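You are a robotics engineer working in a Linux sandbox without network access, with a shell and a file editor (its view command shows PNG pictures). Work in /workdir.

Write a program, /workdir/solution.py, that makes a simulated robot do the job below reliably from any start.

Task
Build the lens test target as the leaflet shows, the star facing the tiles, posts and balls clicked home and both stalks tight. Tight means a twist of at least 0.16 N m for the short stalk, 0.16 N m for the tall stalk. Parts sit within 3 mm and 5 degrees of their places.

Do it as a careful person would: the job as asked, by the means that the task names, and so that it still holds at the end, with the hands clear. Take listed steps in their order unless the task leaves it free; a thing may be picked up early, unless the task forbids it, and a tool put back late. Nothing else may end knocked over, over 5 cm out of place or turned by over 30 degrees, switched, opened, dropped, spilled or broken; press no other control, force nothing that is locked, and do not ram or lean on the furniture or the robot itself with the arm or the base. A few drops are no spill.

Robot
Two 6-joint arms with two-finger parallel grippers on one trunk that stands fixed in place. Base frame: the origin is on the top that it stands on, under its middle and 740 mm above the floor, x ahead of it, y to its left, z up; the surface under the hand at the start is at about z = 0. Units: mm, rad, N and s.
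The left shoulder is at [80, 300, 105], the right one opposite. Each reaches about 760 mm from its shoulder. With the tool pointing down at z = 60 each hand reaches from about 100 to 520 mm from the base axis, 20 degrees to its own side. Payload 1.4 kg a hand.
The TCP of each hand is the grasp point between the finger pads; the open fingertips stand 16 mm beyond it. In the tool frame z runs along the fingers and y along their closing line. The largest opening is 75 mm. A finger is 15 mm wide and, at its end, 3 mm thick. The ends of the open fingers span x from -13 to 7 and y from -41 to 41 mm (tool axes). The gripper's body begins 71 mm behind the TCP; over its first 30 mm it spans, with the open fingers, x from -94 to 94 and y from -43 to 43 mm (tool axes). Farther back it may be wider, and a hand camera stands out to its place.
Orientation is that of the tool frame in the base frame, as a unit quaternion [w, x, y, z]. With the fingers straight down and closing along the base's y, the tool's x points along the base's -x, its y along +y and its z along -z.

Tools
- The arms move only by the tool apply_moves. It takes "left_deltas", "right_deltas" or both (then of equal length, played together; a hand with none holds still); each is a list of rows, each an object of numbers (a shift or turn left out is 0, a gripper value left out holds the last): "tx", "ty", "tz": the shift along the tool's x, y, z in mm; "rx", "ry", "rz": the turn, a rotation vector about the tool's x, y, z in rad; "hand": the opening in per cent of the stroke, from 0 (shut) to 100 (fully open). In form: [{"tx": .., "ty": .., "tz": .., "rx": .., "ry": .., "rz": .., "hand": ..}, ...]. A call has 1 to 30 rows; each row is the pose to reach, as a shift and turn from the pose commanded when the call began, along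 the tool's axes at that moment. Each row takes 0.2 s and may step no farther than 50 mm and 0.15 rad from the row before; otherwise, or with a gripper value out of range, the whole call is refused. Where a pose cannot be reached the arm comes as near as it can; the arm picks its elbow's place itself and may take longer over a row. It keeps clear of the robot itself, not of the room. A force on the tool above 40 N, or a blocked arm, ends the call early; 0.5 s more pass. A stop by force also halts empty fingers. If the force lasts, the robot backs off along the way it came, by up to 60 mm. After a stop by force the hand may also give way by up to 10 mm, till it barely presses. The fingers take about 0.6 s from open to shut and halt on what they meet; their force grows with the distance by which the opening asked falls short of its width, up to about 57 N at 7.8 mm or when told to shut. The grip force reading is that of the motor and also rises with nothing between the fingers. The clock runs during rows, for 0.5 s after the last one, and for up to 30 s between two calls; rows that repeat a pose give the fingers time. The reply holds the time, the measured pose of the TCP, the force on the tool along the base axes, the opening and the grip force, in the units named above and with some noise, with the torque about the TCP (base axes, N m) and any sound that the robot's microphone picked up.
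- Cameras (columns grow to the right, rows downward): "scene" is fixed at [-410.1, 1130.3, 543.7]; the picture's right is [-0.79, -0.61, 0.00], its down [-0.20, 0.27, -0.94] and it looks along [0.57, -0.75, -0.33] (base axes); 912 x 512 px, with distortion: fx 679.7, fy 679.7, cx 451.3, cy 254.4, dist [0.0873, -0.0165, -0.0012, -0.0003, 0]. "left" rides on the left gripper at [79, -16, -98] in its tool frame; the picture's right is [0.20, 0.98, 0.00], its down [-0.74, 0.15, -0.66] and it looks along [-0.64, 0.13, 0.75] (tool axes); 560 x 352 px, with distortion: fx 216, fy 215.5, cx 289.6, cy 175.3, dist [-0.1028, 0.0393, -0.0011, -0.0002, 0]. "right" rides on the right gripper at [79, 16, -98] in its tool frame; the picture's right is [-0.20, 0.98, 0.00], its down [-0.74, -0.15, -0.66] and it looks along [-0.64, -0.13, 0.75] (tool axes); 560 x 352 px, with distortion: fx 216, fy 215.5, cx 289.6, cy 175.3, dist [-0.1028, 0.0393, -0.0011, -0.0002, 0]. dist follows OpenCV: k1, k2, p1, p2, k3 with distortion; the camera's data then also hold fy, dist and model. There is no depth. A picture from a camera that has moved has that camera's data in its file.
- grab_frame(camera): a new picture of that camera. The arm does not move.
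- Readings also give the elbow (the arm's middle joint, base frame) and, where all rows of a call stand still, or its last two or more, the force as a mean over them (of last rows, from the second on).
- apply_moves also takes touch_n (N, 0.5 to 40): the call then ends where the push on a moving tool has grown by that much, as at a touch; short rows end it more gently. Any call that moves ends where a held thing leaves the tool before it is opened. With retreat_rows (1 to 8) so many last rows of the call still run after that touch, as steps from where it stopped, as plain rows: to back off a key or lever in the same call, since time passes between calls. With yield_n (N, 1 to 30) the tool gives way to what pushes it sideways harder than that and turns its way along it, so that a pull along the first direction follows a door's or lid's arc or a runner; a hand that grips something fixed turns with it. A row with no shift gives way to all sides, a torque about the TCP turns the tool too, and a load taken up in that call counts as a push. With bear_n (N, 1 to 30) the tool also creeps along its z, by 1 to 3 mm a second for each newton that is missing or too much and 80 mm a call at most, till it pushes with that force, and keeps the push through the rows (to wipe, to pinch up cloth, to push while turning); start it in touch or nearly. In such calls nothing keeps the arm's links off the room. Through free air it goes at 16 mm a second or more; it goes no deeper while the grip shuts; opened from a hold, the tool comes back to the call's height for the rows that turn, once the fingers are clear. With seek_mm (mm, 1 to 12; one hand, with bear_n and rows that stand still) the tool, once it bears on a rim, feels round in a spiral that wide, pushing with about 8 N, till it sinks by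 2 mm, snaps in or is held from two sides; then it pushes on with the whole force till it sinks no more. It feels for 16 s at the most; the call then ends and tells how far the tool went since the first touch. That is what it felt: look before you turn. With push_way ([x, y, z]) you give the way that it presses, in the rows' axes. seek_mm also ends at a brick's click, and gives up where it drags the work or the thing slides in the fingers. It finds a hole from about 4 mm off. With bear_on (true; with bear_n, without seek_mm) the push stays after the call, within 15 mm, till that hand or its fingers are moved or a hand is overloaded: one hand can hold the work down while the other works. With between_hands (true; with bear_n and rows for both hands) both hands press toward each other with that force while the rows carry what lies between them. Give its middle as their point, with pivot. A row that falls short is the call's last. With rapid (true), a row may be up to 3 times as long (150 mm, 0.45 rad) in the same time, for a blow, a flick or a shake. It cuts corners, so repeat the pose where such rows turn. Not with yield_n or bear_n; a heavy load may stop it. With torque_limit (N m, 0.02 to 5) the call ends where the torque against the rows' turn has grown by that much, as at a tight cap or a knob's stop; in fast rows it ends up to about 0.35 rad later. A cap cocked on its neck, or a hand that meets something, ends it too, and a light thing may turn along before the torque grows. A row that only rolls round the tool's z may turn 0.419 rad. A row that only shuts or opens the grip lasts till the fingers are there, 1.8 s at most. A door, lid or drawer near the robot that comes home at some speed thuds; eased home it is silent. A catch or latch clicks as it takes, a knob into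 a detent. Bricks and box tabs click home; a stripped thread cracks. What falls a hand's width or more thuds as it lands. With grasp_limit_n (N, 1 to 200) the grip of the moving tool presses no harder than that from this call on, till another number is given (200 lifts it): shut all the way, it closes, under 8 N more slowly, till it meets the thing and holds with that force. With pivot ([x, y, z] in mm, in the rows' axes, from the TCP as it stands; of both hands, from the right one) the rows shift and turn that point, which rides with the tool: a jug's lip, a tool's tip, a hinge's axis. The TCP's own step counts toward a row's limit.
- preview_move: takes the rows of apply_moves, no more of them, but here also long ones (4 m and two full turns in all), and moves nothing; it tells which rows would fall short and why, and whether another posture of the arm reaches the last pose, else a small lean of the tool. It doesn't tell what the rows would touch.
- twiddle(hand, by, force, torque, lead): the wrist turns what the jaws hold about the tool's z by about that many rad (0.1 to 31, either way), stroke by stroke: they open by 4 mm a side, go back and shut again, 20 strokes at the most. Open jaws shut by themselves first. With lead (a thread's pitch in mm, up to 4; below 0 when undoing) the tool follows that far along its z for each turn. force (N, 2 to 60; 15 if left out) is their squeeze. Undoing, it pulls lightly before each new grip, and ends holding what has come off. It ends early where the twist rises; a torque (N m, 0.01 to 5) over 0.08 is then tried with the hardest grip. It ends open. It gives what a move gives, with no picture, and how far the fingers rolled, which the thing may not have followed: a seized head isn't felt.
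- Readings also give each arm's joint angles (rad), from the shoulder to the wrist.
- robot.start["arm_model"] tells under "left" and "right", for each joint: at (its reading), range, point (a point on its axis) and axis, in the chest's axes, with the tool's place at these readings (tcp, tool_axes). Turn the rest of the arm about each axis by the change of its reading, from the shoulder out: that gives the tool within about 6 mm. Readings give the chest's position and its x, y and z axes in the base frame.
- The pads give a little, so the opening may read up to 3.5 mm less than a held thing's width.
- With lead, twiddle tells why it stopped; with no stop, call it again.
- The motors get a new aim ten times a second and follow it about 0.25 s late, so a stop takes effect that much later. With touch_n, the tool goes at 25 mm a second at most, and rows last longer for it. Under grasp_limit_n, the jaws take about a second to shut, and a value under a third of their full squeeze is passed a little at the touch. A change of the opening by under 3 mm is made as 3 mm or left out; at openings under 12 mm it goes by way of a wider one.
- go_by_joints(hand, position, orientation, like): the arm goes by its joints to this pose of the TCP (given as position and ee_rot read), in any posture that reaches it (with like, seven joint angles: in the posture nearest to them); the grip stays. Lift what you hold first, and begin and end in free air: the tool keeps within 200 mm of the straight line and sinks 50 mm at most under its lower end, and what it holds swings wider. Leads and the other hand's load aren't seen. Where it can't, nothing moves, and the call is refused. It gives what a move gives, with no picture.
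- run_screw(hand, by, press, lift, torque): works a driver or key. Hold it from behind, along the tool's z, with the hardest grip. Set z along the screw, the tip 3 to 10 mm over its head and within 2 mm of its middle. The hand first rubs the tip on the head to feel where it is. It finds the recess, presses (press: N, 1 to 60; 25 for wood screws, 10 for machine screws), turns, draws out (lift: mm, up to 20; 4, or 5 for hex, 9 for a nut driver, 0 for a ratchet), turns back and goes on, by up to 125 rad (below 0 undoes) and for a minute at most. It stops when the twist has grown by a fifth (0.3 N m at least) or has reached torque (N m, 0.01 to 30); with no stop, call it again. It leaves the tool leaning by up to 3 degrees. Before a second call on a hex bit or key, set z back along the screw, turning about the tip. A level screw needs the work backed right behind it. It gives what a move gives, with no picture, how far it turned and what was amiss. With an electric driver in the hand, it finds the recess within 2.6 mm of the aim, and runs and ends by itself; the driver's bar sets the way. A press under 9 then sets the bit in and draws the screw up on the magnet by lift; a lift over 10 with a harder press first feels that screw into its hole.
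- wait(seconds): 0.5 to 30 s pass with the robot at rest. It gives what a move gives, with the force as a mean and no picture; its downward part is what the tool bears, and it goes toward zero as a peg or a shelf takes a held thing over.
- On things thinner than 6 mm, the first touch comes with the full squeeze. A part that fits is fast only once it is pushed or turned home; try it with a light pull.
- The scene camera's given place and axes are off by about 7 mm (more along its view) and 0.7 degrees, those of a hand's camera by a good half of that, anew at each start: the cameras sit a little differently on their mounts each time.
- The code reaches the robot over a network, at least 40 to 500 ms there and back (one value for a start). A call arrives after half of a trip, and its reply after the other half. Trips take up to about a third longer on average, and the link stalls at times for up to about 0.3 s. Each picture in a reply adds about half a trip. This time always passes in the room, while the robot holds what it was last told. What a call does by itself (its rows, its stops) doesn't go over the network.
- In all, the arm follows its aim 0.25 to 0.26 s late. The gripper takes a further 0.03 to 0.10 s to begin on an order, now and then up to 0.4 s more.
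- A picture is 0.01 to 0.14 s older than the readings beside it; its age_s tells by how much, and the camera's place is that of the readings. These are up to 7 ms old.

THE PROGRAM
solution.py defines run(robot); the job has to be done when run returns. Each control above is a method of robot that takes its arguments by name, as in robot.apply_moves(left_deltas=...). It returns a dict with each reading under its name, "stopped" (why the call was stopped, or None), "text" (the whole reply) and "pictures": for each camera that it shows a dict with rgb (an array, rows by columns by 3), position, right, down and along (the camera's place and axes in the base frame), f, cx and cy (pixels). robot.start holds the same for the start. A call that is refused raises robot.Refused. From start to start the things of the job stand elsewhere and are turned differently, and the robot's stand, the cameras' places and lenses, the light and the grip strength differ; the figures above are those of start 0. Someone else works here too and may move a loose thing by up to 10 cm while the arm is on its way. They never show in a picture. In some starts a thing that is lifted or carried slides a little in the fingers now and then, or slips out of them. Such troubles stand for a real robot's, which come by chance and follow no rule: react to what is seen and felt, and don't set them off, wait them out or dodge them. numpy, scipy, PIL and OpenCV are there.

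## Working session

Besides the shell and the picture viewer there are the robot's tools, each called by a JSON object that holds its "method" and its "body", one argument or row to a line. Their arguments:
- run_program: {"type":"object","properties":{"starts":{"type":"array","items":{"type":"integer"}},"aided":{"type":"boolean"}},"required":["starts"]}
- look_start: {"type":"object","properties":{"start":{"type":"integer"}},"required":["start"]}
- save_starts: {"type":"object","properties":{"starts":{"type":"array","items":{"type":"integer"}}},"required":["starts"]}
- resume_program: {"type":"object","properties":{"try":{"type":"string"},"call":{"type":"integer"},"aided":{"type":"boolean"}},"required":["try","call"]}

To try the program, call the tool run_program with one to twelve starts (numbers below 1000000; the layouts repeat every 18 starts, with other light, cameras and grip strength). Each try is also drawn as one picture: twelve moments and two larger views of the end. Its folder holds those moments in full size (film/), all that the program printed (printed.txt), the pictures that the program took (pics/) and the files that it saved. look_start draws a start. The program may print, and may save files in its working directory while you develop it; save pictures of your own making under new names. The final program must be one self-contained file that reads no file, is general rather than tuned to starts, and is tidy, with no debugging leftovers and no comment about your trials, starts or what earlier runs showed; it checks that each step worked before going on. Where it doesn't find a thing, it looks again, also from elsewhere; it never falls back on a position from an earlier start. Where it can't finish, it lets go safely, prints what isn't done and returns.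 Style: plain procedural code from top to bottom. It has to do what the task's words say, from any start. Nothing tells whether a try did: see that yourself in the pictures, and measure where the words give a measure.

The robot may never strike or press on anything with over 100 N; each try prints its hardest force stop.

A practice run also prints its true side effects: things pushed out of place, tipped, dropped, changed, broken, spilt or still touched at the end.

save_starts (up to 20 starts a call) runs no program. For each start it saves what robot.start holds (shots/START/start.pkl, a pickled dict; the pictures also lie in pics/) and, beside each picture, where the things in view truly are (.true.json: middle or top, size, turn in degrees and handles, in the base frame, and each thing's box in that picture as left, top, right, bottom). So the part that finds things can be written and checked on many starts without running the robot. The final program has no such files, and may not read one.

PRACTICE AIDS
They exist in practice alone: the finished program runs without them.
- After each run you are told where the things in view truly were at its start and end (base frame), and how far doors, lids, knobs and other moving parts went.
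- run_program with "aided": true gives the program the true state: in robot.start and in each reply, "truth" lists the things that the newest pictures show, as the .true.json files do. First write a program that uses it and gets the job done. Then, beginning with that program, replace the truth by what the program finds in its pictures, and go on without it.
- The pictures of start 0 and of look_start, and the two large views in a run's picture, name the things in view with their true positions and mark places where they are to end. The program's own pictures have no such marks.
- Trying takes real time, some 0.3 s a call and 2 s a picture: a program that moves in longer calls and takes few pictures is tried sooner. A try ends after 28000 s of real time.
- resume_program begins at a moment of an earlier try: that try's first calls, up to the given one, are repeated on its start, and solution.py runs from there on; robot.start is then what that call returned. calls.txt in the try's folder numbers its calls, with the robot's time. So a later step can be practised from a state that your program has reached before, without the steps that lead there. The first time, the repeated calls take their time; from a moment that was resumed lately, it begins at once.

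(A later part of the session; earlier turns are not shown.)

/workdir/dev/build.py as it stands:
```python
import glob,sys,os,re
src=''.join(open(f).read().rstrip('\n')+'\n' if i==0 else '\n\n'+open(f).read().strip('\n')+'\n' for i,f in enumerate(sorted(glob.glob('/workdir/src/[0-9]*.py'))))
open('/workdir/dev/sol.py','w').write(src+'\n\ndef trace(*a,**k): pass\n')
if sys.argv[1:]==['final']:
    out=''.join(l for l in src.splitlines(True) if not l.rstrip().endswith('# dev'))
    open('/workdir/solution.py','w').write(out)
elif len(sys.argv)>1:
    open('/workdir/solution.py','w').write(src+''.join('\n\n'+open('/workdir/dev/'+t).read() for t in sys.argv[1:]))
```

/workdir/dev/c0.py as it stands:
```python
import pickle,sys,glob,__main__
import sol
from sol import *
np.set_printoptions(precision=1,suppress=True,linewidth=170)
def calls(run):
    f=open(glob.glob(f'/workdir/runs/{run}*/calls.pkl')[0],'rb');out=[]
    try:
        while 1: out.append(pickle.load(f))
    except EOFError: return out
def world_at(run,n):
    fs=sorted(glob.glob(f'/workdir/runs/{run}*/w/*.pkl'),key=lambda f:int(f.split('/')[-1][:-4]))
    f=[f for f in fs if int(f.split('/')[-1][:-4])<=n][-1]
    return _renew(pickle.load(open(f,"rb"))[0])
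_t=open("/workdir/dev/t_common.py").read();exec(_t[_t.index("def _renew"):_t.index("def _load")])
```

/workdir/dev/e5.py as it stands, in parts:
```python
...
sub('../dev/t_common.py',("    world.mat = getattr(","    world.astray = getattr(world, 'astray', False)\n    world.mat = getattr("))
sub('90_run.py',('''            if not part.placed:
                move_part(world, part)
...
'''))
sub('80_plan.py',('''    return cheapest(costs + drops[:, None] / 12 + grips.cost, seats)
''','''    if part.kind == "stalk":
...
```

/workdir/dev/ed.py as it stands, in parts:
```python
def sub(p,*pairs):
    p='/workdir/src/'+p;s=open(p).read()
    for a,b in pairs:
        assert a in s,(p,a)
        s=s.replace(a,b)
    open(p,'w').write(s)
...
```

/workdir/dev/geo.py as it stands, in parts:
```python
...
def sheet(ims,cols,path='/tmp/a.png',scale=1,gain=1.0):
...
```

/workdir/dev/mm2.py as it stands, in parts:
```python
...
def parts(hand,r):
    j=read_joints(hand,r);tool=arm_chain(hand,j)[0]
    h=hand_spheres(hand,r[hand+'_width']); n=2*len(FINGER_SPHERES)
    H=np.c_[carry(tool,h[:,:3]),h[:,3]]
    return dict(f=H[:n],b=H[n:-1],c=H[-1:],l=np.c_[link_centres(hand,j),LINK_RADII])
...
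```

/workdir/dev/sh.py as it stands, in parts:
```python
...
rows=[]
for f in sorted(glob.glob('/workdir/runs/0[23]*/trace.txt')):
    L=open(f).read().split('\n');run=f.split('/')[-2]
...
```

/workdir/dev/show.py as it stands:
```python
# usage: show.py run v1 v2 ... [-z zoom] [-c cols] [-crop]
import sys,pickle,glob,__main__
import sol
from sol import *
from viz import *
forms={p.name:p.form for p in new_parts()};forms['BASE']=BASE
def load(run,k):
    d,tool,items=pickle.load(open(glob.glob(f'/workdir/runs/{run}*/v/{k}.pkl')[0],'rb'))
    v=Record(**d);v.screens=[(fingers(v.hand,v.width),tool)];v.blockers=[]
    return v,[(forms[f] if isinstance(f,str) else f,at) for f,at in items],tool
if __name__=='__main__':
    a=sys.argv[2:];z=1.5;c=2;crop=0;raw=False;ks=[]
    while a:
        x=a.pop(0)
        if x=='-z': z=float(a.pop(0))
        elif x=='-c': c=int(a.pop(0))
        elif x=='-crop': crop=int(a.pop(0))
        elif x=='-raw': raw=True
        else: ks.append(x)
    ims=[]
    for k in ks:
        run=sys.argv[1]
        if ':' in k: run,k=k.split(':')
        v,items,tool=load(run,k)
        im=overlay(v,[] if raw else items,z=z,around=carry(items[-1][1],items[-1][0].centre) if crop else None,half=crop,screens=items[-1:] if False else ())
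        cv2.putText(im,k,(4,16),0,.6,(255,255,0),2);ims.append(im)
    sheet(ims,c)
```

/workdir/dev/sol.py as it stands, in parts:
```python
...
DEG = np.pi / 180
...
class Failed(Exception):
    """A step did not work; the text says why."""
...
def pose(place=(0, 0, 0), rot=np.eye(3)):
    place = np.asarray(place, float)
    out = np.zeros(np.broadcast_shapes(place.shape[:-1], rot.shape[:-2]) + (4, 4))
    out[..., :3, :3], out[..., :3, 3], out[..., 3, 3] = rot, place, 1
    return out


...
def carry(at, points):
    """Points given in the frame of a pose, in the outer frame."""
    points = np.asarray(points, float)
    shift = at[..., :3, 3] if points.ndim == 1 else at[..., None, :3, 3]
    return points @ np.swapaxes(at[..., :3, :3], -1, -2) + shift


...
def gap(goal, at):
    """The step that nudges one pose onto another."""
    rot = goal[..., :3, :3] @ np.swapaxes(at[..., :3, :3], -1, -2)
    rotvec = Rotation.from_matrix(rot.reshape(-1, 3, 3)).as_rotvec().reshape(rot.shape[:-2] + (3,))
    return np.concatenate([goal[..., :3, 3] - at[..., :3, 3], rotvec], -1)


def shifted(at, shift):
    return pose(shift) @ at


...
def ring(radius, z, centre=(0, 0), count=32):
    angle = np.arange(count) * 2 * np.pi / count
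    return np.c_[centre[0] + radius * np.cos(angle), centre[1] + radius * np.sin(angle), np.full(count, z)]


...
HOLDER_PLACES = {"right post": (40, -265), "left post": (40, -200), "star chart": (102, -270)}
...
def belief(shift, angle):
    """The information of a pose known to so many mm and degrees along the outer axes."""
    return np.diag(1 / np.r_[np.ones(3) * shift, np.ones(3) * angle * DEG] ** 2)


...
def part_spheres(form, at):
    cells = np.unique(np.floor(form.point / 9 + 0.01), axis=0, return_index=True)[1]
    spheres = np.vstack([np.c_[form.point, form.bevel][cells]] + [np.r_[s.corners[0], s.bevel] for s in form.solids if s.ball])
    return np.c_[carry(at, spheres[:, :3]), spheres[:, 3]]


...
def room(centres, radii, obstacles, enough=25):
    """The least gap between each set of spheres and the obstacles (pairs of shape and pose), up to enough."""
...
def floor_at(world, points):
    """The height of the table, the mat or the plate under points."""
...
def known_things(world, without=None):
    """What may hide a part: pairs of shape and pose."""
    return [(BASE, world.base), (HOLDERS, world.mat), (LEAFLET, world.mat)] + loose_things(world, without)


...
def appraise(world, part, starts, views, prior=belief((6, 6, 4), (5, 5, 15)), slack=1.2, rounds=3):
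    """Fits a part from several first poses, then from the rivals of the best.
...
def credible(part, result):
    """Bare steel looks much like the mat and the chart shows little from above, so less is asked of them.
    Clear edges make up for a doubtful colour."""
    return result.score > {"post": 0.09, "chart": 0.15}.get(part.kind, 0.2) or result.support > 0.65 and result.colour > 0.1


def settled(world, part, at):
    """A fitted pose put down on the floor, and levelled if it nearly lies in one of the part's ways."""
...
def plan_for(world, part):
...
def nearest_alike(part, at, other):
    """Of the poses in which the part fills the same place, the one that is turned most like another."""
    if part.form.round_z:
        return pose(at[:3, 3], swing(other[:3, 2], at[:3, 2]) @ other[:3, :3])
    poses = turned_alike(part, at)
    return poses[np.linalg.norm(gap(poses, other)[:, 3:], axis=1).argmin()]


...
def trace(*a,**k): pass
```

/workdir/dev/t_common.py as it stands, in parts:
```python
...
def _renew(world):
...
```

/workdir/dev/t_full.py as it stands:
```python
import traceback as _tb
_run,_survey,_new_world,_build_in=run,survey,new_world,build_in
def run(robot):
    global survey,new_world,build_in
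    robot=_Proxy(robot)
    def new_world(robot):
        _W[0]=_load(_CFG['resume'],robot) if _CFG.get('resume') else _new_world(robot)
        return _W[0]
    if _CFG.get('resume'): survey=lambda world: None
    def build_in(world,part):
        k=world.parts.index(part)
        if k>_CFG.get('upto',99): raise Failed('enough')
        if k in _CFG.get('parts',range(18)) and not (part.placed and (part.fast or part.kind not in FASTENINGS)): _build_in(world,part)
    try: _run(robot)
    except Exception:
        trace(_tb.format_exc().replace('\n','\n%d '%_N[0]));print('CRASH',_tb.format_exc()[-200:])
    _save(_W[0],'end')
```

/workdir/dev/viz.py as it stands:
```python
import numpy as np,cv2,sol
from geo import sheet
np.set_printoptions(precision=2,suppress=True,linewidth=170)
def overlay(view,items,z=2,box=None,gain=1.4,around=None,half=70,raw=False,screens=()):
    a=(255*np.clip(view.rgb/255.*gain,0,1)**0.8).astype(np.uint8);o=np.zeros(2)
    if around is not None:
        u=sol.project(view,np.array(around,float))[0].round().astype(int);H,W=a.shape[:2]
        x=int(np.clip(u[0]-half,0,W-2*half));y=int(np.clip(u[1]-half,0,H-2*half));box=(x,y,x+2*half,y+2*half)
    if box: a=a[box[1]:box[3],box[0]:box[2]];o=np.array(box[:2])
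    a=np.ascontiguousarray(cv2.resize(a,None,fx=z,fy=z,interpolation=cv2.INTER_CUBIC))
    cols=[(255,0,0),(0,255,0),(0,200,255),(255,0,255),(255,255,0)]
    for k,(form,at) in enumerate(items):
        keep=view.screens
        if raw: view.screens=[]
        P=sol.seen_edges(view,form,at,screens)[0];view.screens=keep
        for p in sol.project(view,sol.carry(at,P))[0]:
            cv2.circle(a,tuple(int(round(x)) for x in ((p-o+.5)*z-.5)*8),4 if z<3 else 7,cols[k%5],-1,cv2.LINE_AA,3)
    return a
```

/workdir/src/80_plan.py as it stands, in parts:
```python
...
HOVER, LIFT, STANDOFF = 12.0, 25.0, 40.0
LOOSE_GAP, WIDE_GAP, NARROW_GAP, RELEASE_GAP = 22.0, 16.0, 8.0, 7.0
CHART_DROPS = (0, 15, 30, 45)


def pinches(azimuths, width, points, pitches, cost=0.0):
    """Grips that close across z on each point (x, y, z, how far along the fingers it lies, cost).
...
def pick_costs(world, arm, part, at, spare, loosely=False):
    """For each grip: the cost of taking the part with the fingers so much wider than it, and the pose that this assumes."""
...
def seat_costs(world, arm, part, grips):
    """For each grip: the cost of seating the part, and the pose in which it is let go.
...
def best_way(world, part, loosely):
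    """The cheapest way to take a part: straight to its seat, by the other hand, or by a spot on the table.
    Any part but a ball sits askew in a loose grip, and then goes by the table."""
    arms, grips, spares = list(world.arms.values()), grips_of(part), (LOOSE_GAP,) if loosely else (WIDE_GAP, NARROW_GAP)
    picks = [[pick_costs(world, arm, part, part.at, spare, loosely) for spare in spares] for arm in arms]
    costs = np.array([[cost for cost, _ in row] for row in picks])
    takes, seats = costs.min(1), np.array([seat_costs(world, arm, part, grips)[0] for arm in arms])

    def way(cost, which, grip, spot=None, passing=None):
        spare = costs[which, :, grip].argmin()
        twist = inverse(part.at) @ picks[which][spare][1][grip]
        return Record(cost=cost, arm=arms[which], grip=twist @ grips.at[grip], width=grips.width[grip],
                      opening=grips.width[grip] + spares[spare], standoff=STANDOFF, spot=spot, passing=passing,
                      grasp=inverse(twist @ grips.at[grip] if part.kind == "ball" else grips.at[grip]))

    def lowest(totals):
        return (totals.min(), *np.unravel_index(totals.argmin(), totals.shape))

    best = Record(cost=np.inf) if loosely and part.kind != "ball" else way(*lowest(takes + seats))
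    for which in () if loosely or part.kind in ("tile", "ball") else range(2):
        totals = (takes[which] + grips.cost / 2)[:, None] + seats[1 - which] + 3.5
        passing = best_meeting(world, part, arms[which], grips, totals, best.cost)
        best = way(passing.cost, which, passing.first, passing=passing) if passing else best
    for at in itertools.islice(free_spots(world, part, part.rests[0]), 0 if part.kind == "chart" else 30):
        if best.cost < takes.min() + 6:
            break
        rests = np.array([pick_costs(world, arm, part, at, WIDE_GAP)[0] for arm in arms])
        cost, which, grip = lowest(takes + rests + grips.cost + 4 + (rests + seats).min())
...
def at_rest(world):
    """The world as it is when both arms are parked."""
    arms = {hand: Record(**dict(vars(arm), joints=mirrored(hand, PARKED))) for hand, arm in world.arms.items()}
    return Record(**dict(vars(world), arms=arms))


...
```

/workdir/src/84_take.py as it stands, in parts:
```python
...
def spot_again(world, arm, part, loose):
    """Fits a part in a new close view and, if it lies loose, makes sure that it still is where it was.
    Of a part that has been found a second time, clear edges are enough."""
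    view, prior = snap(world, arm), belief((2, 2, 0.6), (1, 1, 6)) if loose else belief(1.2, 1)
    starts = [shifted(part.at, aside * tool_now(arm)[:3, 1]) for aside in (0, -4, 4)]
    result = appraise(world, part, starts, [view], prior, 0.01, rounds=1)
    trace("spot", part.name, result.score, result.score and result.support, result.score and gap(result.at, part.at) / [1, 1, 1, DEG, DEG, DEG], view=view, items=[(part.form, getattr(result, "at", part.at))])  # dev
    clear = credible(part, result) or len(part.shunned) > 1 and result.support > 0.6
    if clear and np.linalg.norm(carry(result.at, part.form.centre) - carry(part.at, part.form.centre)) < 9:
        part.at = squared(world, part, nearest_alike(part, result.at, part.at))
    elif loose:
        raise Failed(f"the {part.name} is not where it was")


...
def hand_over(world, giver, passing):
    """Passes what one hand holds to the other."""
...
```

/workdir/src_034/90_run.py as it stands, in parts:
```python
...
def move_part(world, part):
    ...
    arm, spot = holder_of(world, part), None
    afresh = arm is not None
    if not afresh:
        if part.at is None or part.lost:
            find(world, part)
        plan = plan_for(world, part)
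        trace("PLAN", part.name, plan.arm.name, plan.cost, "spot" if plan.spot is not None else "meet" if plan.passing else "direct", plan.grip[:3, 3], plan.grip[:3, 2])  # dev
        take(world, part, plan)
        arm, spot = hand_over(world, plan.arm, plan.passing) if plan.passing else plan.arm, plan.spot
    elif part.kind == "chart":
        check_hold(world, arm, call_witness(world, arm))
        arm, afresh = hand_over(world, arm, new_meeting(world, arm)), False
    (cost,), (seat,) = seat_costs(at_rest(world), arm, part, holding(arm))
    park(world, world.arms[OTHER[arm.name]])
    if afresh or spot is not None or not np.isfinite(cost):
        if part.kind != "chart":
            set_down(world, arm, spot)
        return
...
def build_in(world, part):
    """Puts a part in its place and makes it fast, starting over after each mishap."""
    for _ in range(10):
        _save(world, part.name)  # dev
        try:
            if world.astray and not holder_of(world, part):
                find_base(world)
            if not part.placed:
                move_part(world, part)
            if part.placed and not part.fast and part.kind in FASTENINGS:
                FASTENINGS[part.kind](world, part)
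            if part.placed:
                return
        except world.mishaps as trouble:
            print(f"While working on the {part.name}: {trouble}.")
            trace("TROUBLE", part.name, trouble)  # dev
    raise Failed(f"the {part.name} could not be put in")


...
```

```bash
cd /workdir/dev; export OMP_NUM_THREADS=1; cat > sp2.py <<'E'
from c0 import *
from show import load
from viz import *
import re,time
ims=[]
for d in sorted(glob.glob('/workdir/runs/03[2348]*')):
    run=d.split('/')[-1]
    for l in open(d+'/trace.txt'):
        m=re.match(r'(\d+) spot (.*?) ([\d.]+) ([\d.]+) .*<v(\d+)>',l)
        if not m or m[2] in HOLDER_PLACES: continue
        n,name,sc,su,k=int(m[1]),m[2],float(m[3]),float(m[4]),m[5]
        if su>=0.6 and sc>0.2: continue
        w=world_at(run,n-1);p=[p for p in w.parts if p.name==name][0]
        v,items,tool=load(run,k);at=items[0][1]
        if at[2,3]>100: continue
        t=time.time();p.at=at
        starts=shifted(at,np.vstack([np.zeros(3),ring(7,0,count=6),ring(14,0,count=12)]))
        r=appraise(w,p,starts,[v],belief((4,4,0.6),(1,1,15)),0.01)
        g=gap(nearest_alike(p,r.at,at)@pose(p.form.centre),at@pose(p.form.centre)) if r.score else np.zeros(6)
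        print(len(ims),run,n,name,sc,su,'-> %.2f %.2f'%(r.score,r.support),g/[1,1,1,DEG,DEG,DEG],'%.1fs'%(time.time()-t),flush=True)
        im=overlay(v,[(p.form,r.at if r.score else at)],z=1.6,around=carry(at,p.form.centre),half=60,screens=())
        cv2.putText(im,'%d %.2f %.2f'%(len(ims),r.score,r.support),(4,16),0,.5,(255,255,0),2);ims.append(im)
sheet(ims,8)
E
timeout 570 python3 sp2.py
```

```text
0 032_start37 83 black tile 0.38 0.54 -> 0.49 0.68 [-3.53  0.33 -0.46  0.11  1.23 -0.47] 0.3s
1 032_start38 90 black tile 0.02 0.1 -> 0.04 0.20 [  3.69  15.4   -0.01   0.08   0.39 -14.45] 0.4s
2 032_start40 108 grey tile 0.0 0.02 -> 0.04 0.19 [ -6.58 -24.75   4.83 -51.98  74.09  22.13] 0.4s
3 032_start40 813 grey ball 0.11 0.77 -> 0.12 0.80 [ -1.15  -1.98  -0.07  -6.87   5.2  -35.4 ] 0.4s
4 032_start40 823 grey ball 0.12 0.78 -> 0.12 0.79 [ 0.17  1.56 -0.04  5.76 -0.04 24.26] 0.4s
5 033_start55 81 black tile 0.14 0.3 -> 0.22 0.41 [-14.72  -0.4    3.52  -3.68  19.55  13.93] 0.5s
6 033_start55 92 black tile 0.17 0.35 -> 0.22 0.42 [-0.59 -5.42  0.11 -0.08 -0.29 -0.35] 0.3s
7 033_start55 497 short stalk 0.17 0.62 -> 0.17 0.62 [-0.02  0.04  0.11 -0.01  0.04  0.  ] 0.3s
8 033_start55 509 short stalk 0.16 0.71 -> 0.16 0.71 [ 0.01  0.    0.02  0.02 -0.01  0.  ] 0.3s
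9 033_start55 521 short stalk 0.19 0.77 -> 0.19 0.77 [ 0.   -0.    0.02  0.04  0.06  0.  ] 0.3s
10 033_start56 413 rail 0.06 0.31 -> 0.26 0.54 [-23.24   5.99   0.9    3.2   -3.52   0.09] 0.4s
11 033_start56 795 mirror ball 0.04 0.2 -> 0.14 0.35 [  12.39   -3.19   -0.09   21.84 -120.5   -83.35] 0.7s
12 033_start56 804 mirror ball 0.15 0.32 -> 0.35 0.77 [  4.17   2.74  -3.24 -24.06   5.67  -9.02] 0.6s
13 033_start57 256 red tile 0.0 0.0 -> 0.00 0.01 [-9.65 11.27 -0.    0.01 -0.02  3.13] 0.2s
14 033_start57 722 grey ball 0.12 0.79 -> 0.12 0.49 [   0.29    6.11   -2.    -62.38  -36.35 -150.52] 0.4s
15 033_start57 739 grey ball 0.12 0.79 -> 0.12 0.81 [-0.06 -0.74 -0.17 -0.46  0.13  0.17] 0.4s
16 033_start57 752 grey ball 0.15 0.28 -> 0.14 0.89 [-2.68 -2.27 -1.13 17.93 -4.22  7.74] 0.4s
17 034_start44 104 grey tile 0.01 0.05 -> 0.02 0.12 [-16.69   7.27   0.01   0.01  -0.25  -5.58] 0.2s
18 034_start44 722 grey ball 0.15 0.48 -> 0.16 0.48 [-0.02  0.04 -0.11  0.01  0.05  0.01] 0.4s
19 034_start44 782 grey ball 0.26 0.52 -> 0.28 0.51 [-0.01  0.1  -0.06  0.39  0.1   1.65] 0.3s
20 034_start44 810 grey ball 0.16 0.51 -> 0.17 0.52 [-0.15 -0.05 -0.11  0.03  0.01  0.14] 0.4s
21 034_start44 825 grey ball 0.33 0.52 -> 0.34 0.52 [0.02 0.01 0.08 0.   0.01 0.02] 0.3s
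22 034_start44 879 grey ball 0.28 0.5 -> 0.27 0.51 [ 0.02 -0.01  0.02  0.19  0.52 -0.56] 0.4s
23 034_start45 215 blue tile 0.01 0.03 -> 0.02 0.12 [13.3   4.49  0.   -0.16 -0.07 11.82] 0.2s
24 034_start45 730 mirror ball 0.2 0.74 -> 0.22 0.75 [-0.14  0.75  0.21  1.59 -0.96  8.17] 0.5s
25 034_start49 479 short stalk 0.28 0.59 -> 0.28 0.59 [-0.01 -0.    0.01 -0.12  0.05  0.01] 0.4s
26 034_start50 873 grey ball 0.08 0.53 -> 0.09 0.39 [  2.75   6.23  -0.13 136.03 -59.2   38.49] 0.4s
27 034_start51 86 black tile 0.19 0.85 -> 0.19 0.85 [ 0.07 -0.07 -0.14 -0.04  0.06 -0.05] 0.4s
28 034_start52 107 grey tile 0.14 0.7 -> 0.15 0.76 [-0.28 -0.77  0.36 -0.1   0.    0.15] 0.4s
29 034_start53 103 grey tile 0.0 0.01 -> 0.03 0.18 [ 14.24   9.58   0.08  -0.07  -0.   -11.84] 0.3s
30 034_start54 183 teal tile 0.0 0.0 -> 0.02 0.10 [11.15 17.35  0.09  0.01  0.04 -0.2 ] 0.2s
31 034_start58 469 ramp 0.07 0.17 -> 0.07 0.21 [12.08 -8.12  0.32  1.16 -0.54  1.56] 0.5s
32 034_start58 789 grey ball 0.12 0.78 -> 0.12 0.79 [ -1.16  -1.65  -0.08  -5.89   4.95 -31.16] 0.4s
33 038_start61 645 mirror ball 0.09 0.21 -> 0.17 0.38 [  9.62  -1.03  -1.27  -8.84   7.02 -23.46] 0.5s
34 038_start61 659 mirror ball 0.11 0.33 -> 0.30 0.69 [ 1.83  6.34 -0.62 -0.57 -0.09  1.11] 0.4s
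35 038_start61 711 mirror ball 0.08 0.22 -> 0.25 0.69 [ 12.35  -4.71  -1.67  11.39   5.57 -38.41] 0.7s
36 038_start61 764 mirror ball 0.19 0.42 -> 0.47 0.80 [ 2.52  0.27 -0.16 11.33 -8.64 21.42] 0.6s
37 038_start61 821 mirror ball 0.08 0.21 -> 0.40 0.64 [  7.95  -4.56  -0.75  12.73   3.65 -32.4 ] 0.6s
38 038_start63 219 blue tile 0.0 0.01 -> 0.01 0.03 [13.88  5.48  0.02 -0.12 -0.04 10.89] 0.2s
39 038_start63 754 mirror ball 0.2 0.64 -> 0.21 0.64 [ 0.19  0.45  0.    1.65 -0.89  8.12] 0.5s
40 038_start64 480 short stalk 0.07 0.19 -> 0.36 0.74 [-5.11  3.75 -0.08  1.35 -2.78  0.01] 0.3s
41 038_start65 556 tall stalk 0.15 0.65 -> 0.15 0.66 [ 0.05 -0.02  0.43  0.    0.07 -0.  ] 0.3s
42 038_start65 743 mirror ball 0.18 0.75 -> 0.19 0.75 [-0.02 -0.05 -0.17 -0.31  0.16 -0.07] 0.5s
43 038_start68 740 mirror ball 0.21 0.44 -> 0.22 0.46 [ 0.4  -0.28 -0.6  -0.92  0.63 -3.62] 0.4s
44 038_start68 777 grey ball 0.09 0.61 -> 0.09 0.62 [ -1.18   0.54  -0.09   2.86   4.11 -21.13] 0.4s
45 038_start69 86 black tile 0.18 0.8 -> 0.18 0.80 [ 0.1  -0.18 -0.29 -0.06  0.18 -0.06] 0.4s
46 038_start69 146 yellow tile 0.02 0.11 -> 0.04 0.19 [ 4.21 -7.35  0.03  0.08 -0.08 -3.15] 0.4s
47 038_start71 127 white tile 0.18 0.61 -> 0.18 0.61 [ 0.01  0.02  0.05  0.16 -0.18 -0.05] 0.3s
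```

View /tmp/a.png

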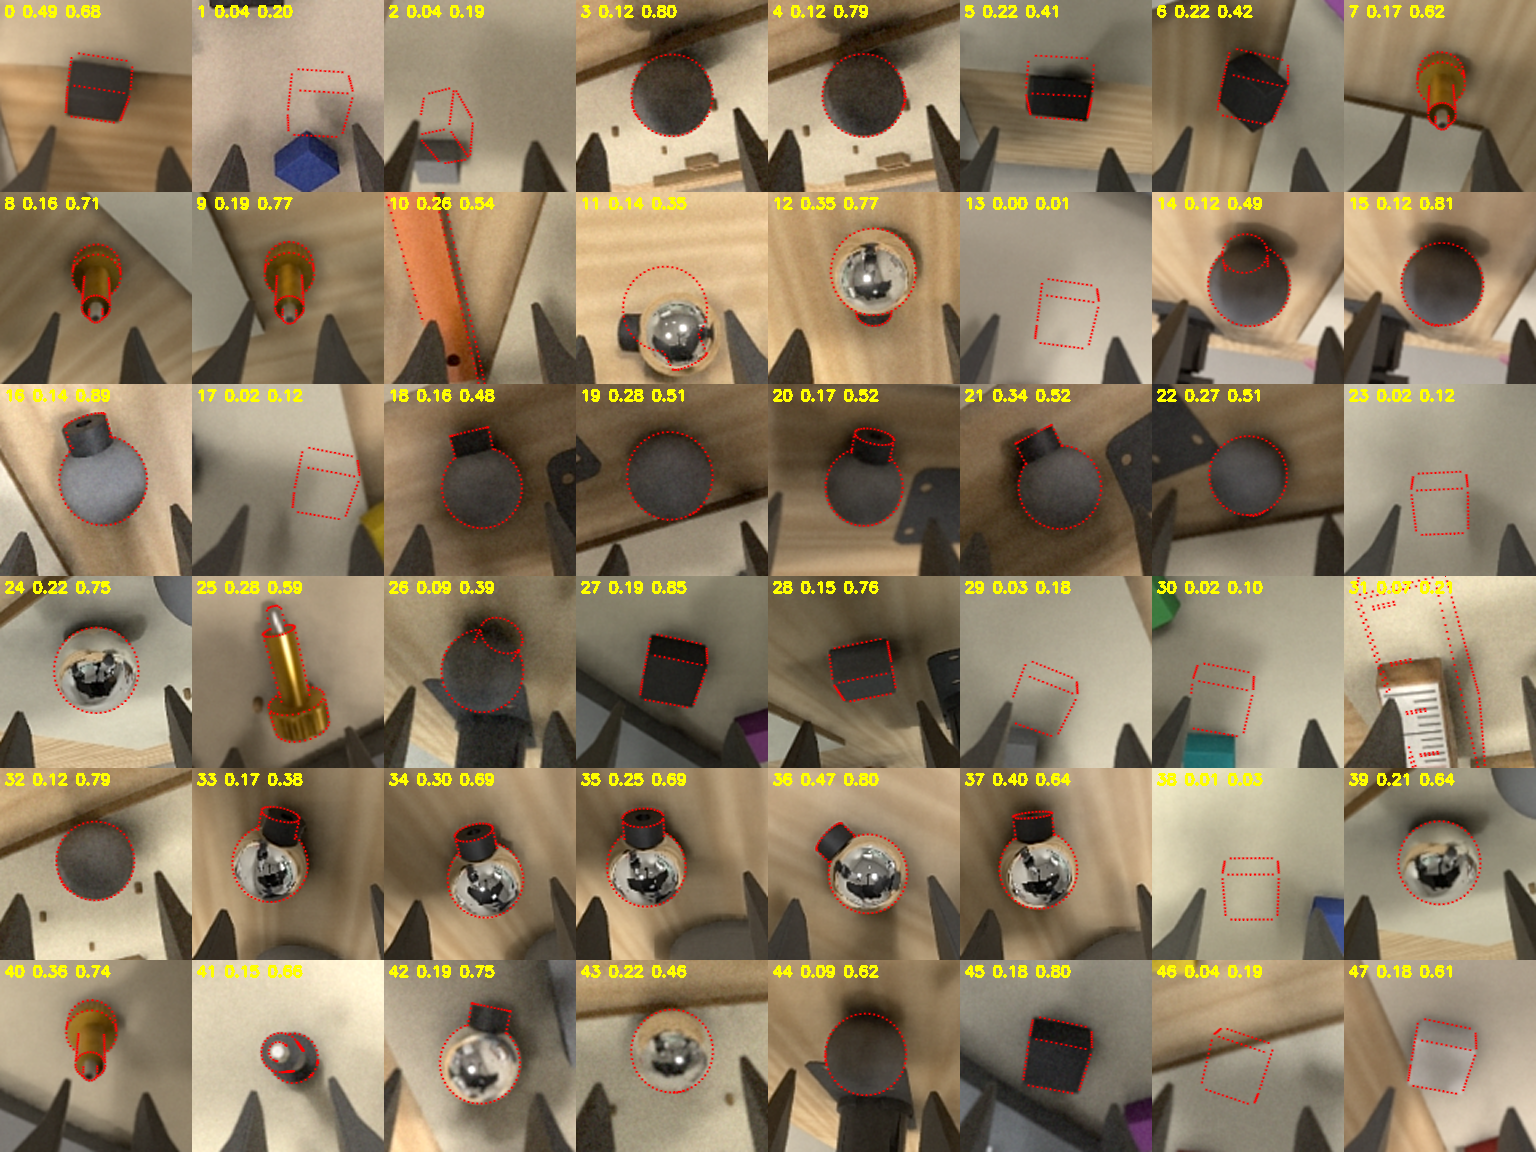

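```bash
cd /workdir/dev; export OMP_NUM_THREADS=1; python3 - <<'E'
from ed import *
sub('84_take.py',('''    clear = credible(part, result) or len(part.shunned) > 1 and result.support > 0.6
''','''    if loose and result.support < 0.6:
        starts = shifted(part.at, np.vstack([ring(7, 0, count=6), ring(14, 0, count=12)]))
        nearby = appraise(world, part, starts, [view], belief((4, 4, 0.6), (1, 1, 15)), 0.01)
        if nearby.support > max(0.6, result.support + 0.15):
            part.at, part.lost, part.shunned = settled(world, part, nearby.at), False, part.shunned[:-1]
            raise Failed(f"the {part.name} lies a little aside")
    clear = credible(part, result) or len(part.shunned) > 1 and result.support > 0.45
'''))
sub('80_plan.py',('''CHART_DROPS = (0, 15, 30, 45)
''','''CHART_DROPS = (0, 15, 30, 45)
# The cost of putting a part down just anywhere, to plan afresh from there.
DETOUR = 25.0
'''),('''    best = Record(cost=np.inf) if loosely and part.kind != "ball" else way(*lowest(takes + seats))
''','''    best = way(*lowest(takes + (DETOUR if askew else seats.clip(None, DETOUR))))
'''),('''    takes, seats = costs.min(1), np.array([seat_costs(world, arm, part, grips)[0] for arm in arms])
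''','''    takes, seats = costs.min(1), np.array([seat_costs(world, arm, part, grips)[0] for arm in arms])
    askew = loosely and part.kind != "ball"
'''),('''standoff=STANDOFF, spot=spot, passing=passing,
''','''standoff=STANDOFF, spot=spot, passing=passing, askew=askew,
'''))
sub('90_run.py',('''        arm, spot = hand_over(world, plan.arm, plan.passing) if plan.passing else plan.arm, plan.spot
''','''        arm, spot, afresh = hand_over(world, plan.arm, plan.passing) if plan.passing else plan.arm, plan.spot, plan.askew
'''),('for _ in range(10):\n        _save','for _ in range(14):\n        _save'))
E
python3 build.py; cat > mc.py <<'E'
from c0 import *
import time
rng=np.random.default_rng(int(sys.argv[1]));t0=time.time()
fs=glob.glob('/workdir/runs/03[48]*/w/*.pkl')
while time.time()-t0<float(sys.argv[2]):
    f=fs[rng.integers(len(fs))];w=_renew(pickle.load(open(f,'rb'))[0])
    todo=[p for p in w.parts if not p.placed]
    if not todo or todo[0].at is None or todo[0].name in HOLDER_PLACES or any(a.load for a in w.arms.values()): continue
    p=todo[0];p.shunned=[]
    if p.kind=='tile' and rng.random()<0.6: continue
    for _ in range(50):
        a=rng.uniform(0,7);at=settled(w,p,shifted(p.at,rng.uniform(30,100)*np.array([np.cos(a),np.sin(a),0])))
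        s=part_spheres(p.form,at)
        if room(s[None,:,:3],s[:,3],w.fixtures+known_things(w,p))[0]>6 and floor_at(w,s[:,:3]).max()<20 and at[0,3]>0: break
    else: continue
    p.at=at;c=at_rest(w)
    def takes(loose): return min(pick_costs(c,arm,p,at,sp,loose)[0].min() for arm in c.arms.values() for sp in ((22,) if loose else (16,8)))
    a=takes(False);b=min(takes(True),takes(True)) if a>10 and p.kind!='rail' else np.nan;why=''
    if not min(a,b if b==b else 99)<20:
        o=min([q for q in todo[1:] if q.at is not None] or [p],key=lambda q:np.linalg.norm(q.at[:3,3]-at[:3,3]))
        if o is not p:
            d=np.linalg.norm(o.at[:3,3]-at[:3,3]);o.at=None;why='HARD without %s (%.0f): %.1f'%(o.name,d,takes(False))
        else: why='HARD'
    print(f[14:],p.name,at[:3,3],'base',w.base[:2,3],'%.1f %.1f'%(a,b),why,flush=True)
E
(python3 mc.py 1 500 > /tmp/mc1.txt 2>&1 &) ; python3 mc.py 2 500 > /tmp/mc2.txt 2>&1; sleep 20; cat /tmp/mc?.txt | wc -l; grep -h "HARD\|Error" /tmp/mc?.txt | cut -c1-170
```

```text
10
NameError: name '_renew' is not defined
NameError: name '_renew' is not defined
```

```bash
cd /workdir/dev; export OMP_NUM_THREADS=1; sed -i 's/^import time/import time\nfrom c0 import _renew/' mc.py; (python3 mc.py 1 480 > /tmp/mc1.txt 2>&1 &) ; python3 mc.py 2 480 > /tmp/mc2.txt 2>&1; sleep 20; cat /tmp/mc?.txt | wc -l; grep -h "HARD\|Error" /tmp/mc?.txt | cut -c1-170
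```

```text
1711
```

```bash
cd /workdir/dev; cat /tmp/mc?.txt | awk '{print $3}' | sort | uniq -c; cat /tmp/mc?.txt | grep -v nan | cut -c1-140 | head -40;  cat /tmp/mc?.txt | awk '$(NF-1)>5 && $NF=="nan"' | wc -l
```

```text
    183 [
      1 [100.1
      1 [100.5
      1 [108.4
      1 [108.7
      1 [112.1
      1 [113.3
      1 [114.1
      1 [114.4
      1 [114.6
      1 [115.
      1 [116.
      1 [118.2
      1 [119.6
      1 [127.5
      1 [128.3
      1 [128.4
      1 [131.1
      1 [131.6
      1 [134.
      2 [134.4
      1 [138.8
      1 [139.6
      1 [139.7
      1 [140.1
      2 [140.6
      1 [140.8
      1 [143.
      1 [143.6
      1 [145.1
      2 [147.7
      1 [147.8
      1 [148.
      1 [148.6
      1 [150.6
      1 [152.2
      1 [152.5
      1 [153.1
      1 [153.7
      1 [154.4
      1 [154.8
      1 [155.
      1 [155.1
      1 [155.4
      1 [155.6
      1 [156.4
      1 [157.9
      1 [158.3
      1 [158.5
      1 [161.5
      1 [162.2
      1 [163.
      1 [164.7
      1 [166.5
      1 [168.4
      1 [171.
      1 [171.5
      2 [174.7
      1 [174.8
      1 [175.6
      1 [176.7
      1 [177.1
      1 [179.
      1 [180.
      1 [182.2
      1 [183.5
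      1 [184.
      1 [185.4
      2 [185.7
      1 [186.1
      1 [187.8
      1 [188.6
      1 [188.7
      2 [189.
      1 [189.3
      1 [189.5
      1 [189.6
      2 [191.2
      1 [192.5
      1 [193.7
      1 [194.
      1 [194.8
      1 [195.
      1 [195.8
      1 [197.
      1 [198.9
      1 [199.3
      1 [200.
      2 [200.3
      1 [202.1
      1 [202.9
      1 [203.3
      1 [204.
      1 [205.7
      1 [207.4
      1 [208.1
      1 [210.9
      1 [211.6
      1 [212.7
      1 [214.9
      1 [216.7
      1 [219.
      1 [223.
      1 [225.7
      1 [230.9
      1 [236.9
      1 [237.6
      1 [238.3
      1 [240.8
      1 [250.5
      1 [251.9
      1 [253.5
      1 [255.1
      1 [60.8
      1 [66.4
      1 [70.4
      1 [70.5
      1 [71.9
      1 [76.8
      1 [76.9
      1 [85.6
      1 [91.3
      1 [91.5
      1 [96.8
      1 [99.9
    416 ball
    434 stalk
    546 tile
038_start61/w/821.pkl mirror ball [  53.7 -104.6   18.9] base [331.5  78.7] inf 2.1 
038_start61/w/659.pkl mirror ball [  21.3 -108.1   13. ] base [331.5  78.7] inf 2.4 
034_start44/w/955.pkl grey ball [ 153.5 -247.2   16.7] base [335.6 -20.3] inf 1.9 
038_start70/w/452.pkl short stalk [ 479.3 -589.4   14.8] base [379.8 -70.4] inf 2.1 
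034_start53/w/822.pkl grey ball [ 24.3 -81.4  13. ] base [377.4  79.4] inf 0.9 
038_start66/w/803.pkl grey ball [ 167.2 -356.6   13. ] base [376.6  30. ] inf 0.8 
038_start66/w/171.pkl purple tile [537.8 274.2   0. ] base [376.6  30. ] inf 1.1 
038_start68/w/143.pkl yellow tile [169.1 343.8   7. ] base [383.8  31.5] inf 1.4 
038_start61/w/821.pkl mirror ball [  52.5 -128.2   18.9] base [331.5  78.7] inf 1.5 
038_start61/w/645.pkl mirror ball [  52.8 -178.1    9.2] base [331.5  78.7] inf 3.1 
038_start61/w/821.pkl mirror ball [  66.8 -133.1   18.9] base [331.5  78.7] inf 0.3 
034_start47/w/210.pkl blue tile [132.9 278.9   5.8] base [376.2 131.1] inf 3.0 
038_start61/w/711.pkl mirror ball [  50.1 -175.8   18.2] base [331.5  78.7] inf 2.8 
038_start61/w/641.pkl mirror ball [  52.  -146.7    9.2] base [331.5  78.7] inf 0.7 
038_start61/w/711.pkl mirror ball [  18.8 -187.3   18.2] base [331.5  78.7] inf 2.0 
034_start44/w/681.pkl mirror ball [ 195.7 -273.9   21. ] base [335.6 -20.3] inf 2.2 
038_start69/w/815.pkl mirror ball [ 101.5 -155.3   13. ] base [376.3  81.6] 12.9 2.9 
038_start61/w/641.pkl mirror ball [  55.7 -157.     9.2] base [331.5  78.7] inf 1.8 
038_start61/w/821.pkl mirror ball [  28.  -101.4   18.9] base [331.5  78.7] inf 12.7 
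034_start58/w/147.pkl yellow tile [144.6 265.1   4. ] base [371.3 -24.3] 25.3 1.4 
034_start44/w/894.pkl grey ball [ 162.  -266.    16.7] base [335.6 -20.3] inf 2.2 
034_start48/w/748.pkl grey ball [ 163.1 -302.7   13. ] base [376.8  30.6] inf 0.9 
034_start44/w/104.pkl grey tile [144.  238.7   8. ] base [335.6 -20.3] 33.4 1.6 
038_start61/w/821.pkl mirror ball [  15.9 -108.2   18.9] base [331.5  78.7] inf 3.1 
034_start50/w/873.pkl grey ball [  33.8 -121.5   13. ] base [383.4  31.6] inf 0.8 
038_start62/w/144.pkl yellow tile [166.8 370.8  13.1] base [335.6 -19.4] inf 2.7 
034_start48/w/426.pkl short stalk [ 336.4 -257.7   22.8] base [376.8  30.6] inf 2.6 
038_start61/w/711.pkl mirror ball [  54.6 -102.8   18.2] base [331.5  78.7] inf 1.7 
038_start61/w/711.pkl mirror ball [  49.4 -133.1   18.2] base [331.5  78.7] inf 1.4 
038_start71/w/826.pkl grey ball [70.5 42.7 13. ] base [376.9  78.7] inf 8.0 
038_start69/w/815.pkl mirror ball [ 127.  -179.1   13. ] base [376.3  81.6] 28.1 6.3 
034_start50/w/733.pkl mirror ball [ 167.8 -235.8   13. ] base [383.4  31.6] inf 0.3 
034_start44/w/894.pkl grey ball [ 162.2 -281.6   16.7] base [335.6 -20.3] inf 2.4 
034_start51/w/894.pkl mirror ball [  96.1 -173.2   13. ] base [375.8  85. ] 34.4 10.3 
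034_start44/w/82.pkl black tile [455.2 145.5  12.6] base [335.6 -20.3] inf 1.4 
038_start61/w/659.pkl mirror ball [ 48.7 -94.6  13. ] base [331.5  78.7] inf 1.8 
034_start44/w/681.pkl mirror ball [ 184.1 -253.1   21. ] base [335.6 -20.3] inf 1.1 
038_start61/w/641.pkl mirror ball [  14.1 -114.6    9.2] base [331.5  78.7] inf 1.4 
038_start69/w/146.pkl yellow tile [148.7 299.9   7.3] base [376.3  81.6] inf 5.3 
038_start61/w/711.pkl mirror ball [ 70.2 -90.6  18.2] base [331.5  78.7] inf 1.2 
3
```

```bash
cd /workdir/dev; export OMP_NUM_THREADS=1; python3 - <<'E'
from c0 import *
import time
w=world_at('038_start60',506);p=w.parts[14]
t=time.time();pl=plan_for(w,p);print(pl.cost,pl.arm.name,pl.spot,pl.passing,pl.askew,time.time()-t)
E
echo '{"resume":"/workdir/runs/038_start60/w/506.pkl"}' > cfg.json; python3 build.py t_common.py t_full.py
```

```text
25.045826585449742 right None None False 48.96301889419556
```

{"method": "resume_program", "body": {
  "try": "038_start60",
  "call": 506
}}

```text
start 60: the program ran to its end; ended at 1506 s after 361 calls; force stops 0; side effects: none; picture: runs/039_start60/film.png
truly, at the start (base frame, mm): target base middle [380.0, 30.0, 24.0], turned -90.0 degrees; white tile middle [364.0, 223.0, 17.0], turned -95.0 degrees; grey tile middle [252.0, 386.0, 17.0], turned -82.0 degrees; black tile middle [394.0, 370.0, 17.0], turned -167.0 degrees; teal tile middle [240.0, 240.0, 17.0], turned -98.0 degrees; purple tile middle [457.0, 217.0, 17.0], turned -83.0 degrees; red tile middle [444.0, 368.0, 17.0], turned -47.0 degrees; green tile middle [481.0, 304.0, 17.0], turned -10.0 degrees; blue tile middle [499.0, 416.0, 17.0], turned -23.0 degrees; star chart middle [482.0, -240.0, 59.0], turned -90.0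 degrees; orange rail middle [172.0, -29.0, 11.0], turned 101.0 degrees; focus ramp middle [361.0, -395.0, 42.0], turned 133.0 degrees; grooved post middle [420.0, -170.0, 74.0], turned -90.0 degrees; grooved post middle [420.0, -235.0, 74.0], turned -90.0 degrees; short stalk middle [339.0, -192.0, 18.0], turned -31.0 degrees; tall stalk middle [345.0, -245.0, 53.0], turned -90.0 degrees
truly, at the end (base frame, mm): target base middle [381.0, 30.0, 24.0], turned -90.0 degrees; white tile middle [399.0, 76.0, 30.0], turned 180.0 degrees; grey tile middle [399.0, 30.0, 30.0], turned -180.0 degrees; black tile middle [399.0, -15.0, 30.0], turned 180.0 degrees; teal tile middle [352.0, 77.0, 30.0], turned -90.0 degrees; purple tile middle [352.0, 31.0, 30.0], turned 0.0 degrees; yellow tile middle [353.0, -16.0, 30.0], turned 180.0 degrees; red tile middle [307.0, 77.0, 30.0], turned -90.0 degrees; green tile middle [306.0, 30.0, 30.0], turned -90.0 degrees; blue tile middle [307.0, -16.0, 30.0], turned 0.0 degrees; star chart middle [460.0, 29.0, 93.0], turned -90.0 degrees; orange rail middle [461.0, 29.0, 152.0], turned 90.0 degrees; focus ramp middle [346.0, -84.0, 55.0], turned -90.0 degrees; grooved post middle [461.0, 115.0, 94.0], turned -91.0 degrees; grooved post middle [460.0, -55.0, 94.0], turned -89.0 degrees; short stalk middle [313.0, 143.0, 55.0], turned 40.0 degrees
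The short stalk took a twist of 0.35 N m.
The tall stalk took a twist of 0.35 N m.
The lens test target is built.
```

```bash
cd /workdir/dev; export OMP_NUM_THREADS=1; echo '{}' > cfg.json; python3 build.py t_common.py t_full.py; rm -rf ../src_040; cp -r ../src ../src_040; cat endv.py; python3 endv.py 038
```

```text
import sys,glob,cv2,numpy as np
rows=[]
for r in sys.argv[1:]:
    for d in sorted(glob.glob(f'/workdir/runs/{r}*/')):
        fs=sorted(glob.glob(d+'pics/*.png')+glob.glob(d+'pics/*.jpg'),key=lambda f:int(f.split('/')[-1].split('_')[0]))
        fs=[f for f in fs if 'scene' not in f][-4:]
        ims=[cv2.resize(cv2.imread(f)[20:250,110:450],None,fx=1.15,fy=1.15) for f in fs]
        im=np.hstack(ims);cv2.putText(im,d.split('/')[-2],(3,14),0,0.5,(0,255,255),1);rows.append(im)
cv2.imwrite('/tmp/a.png',np.vstack(rows))
```

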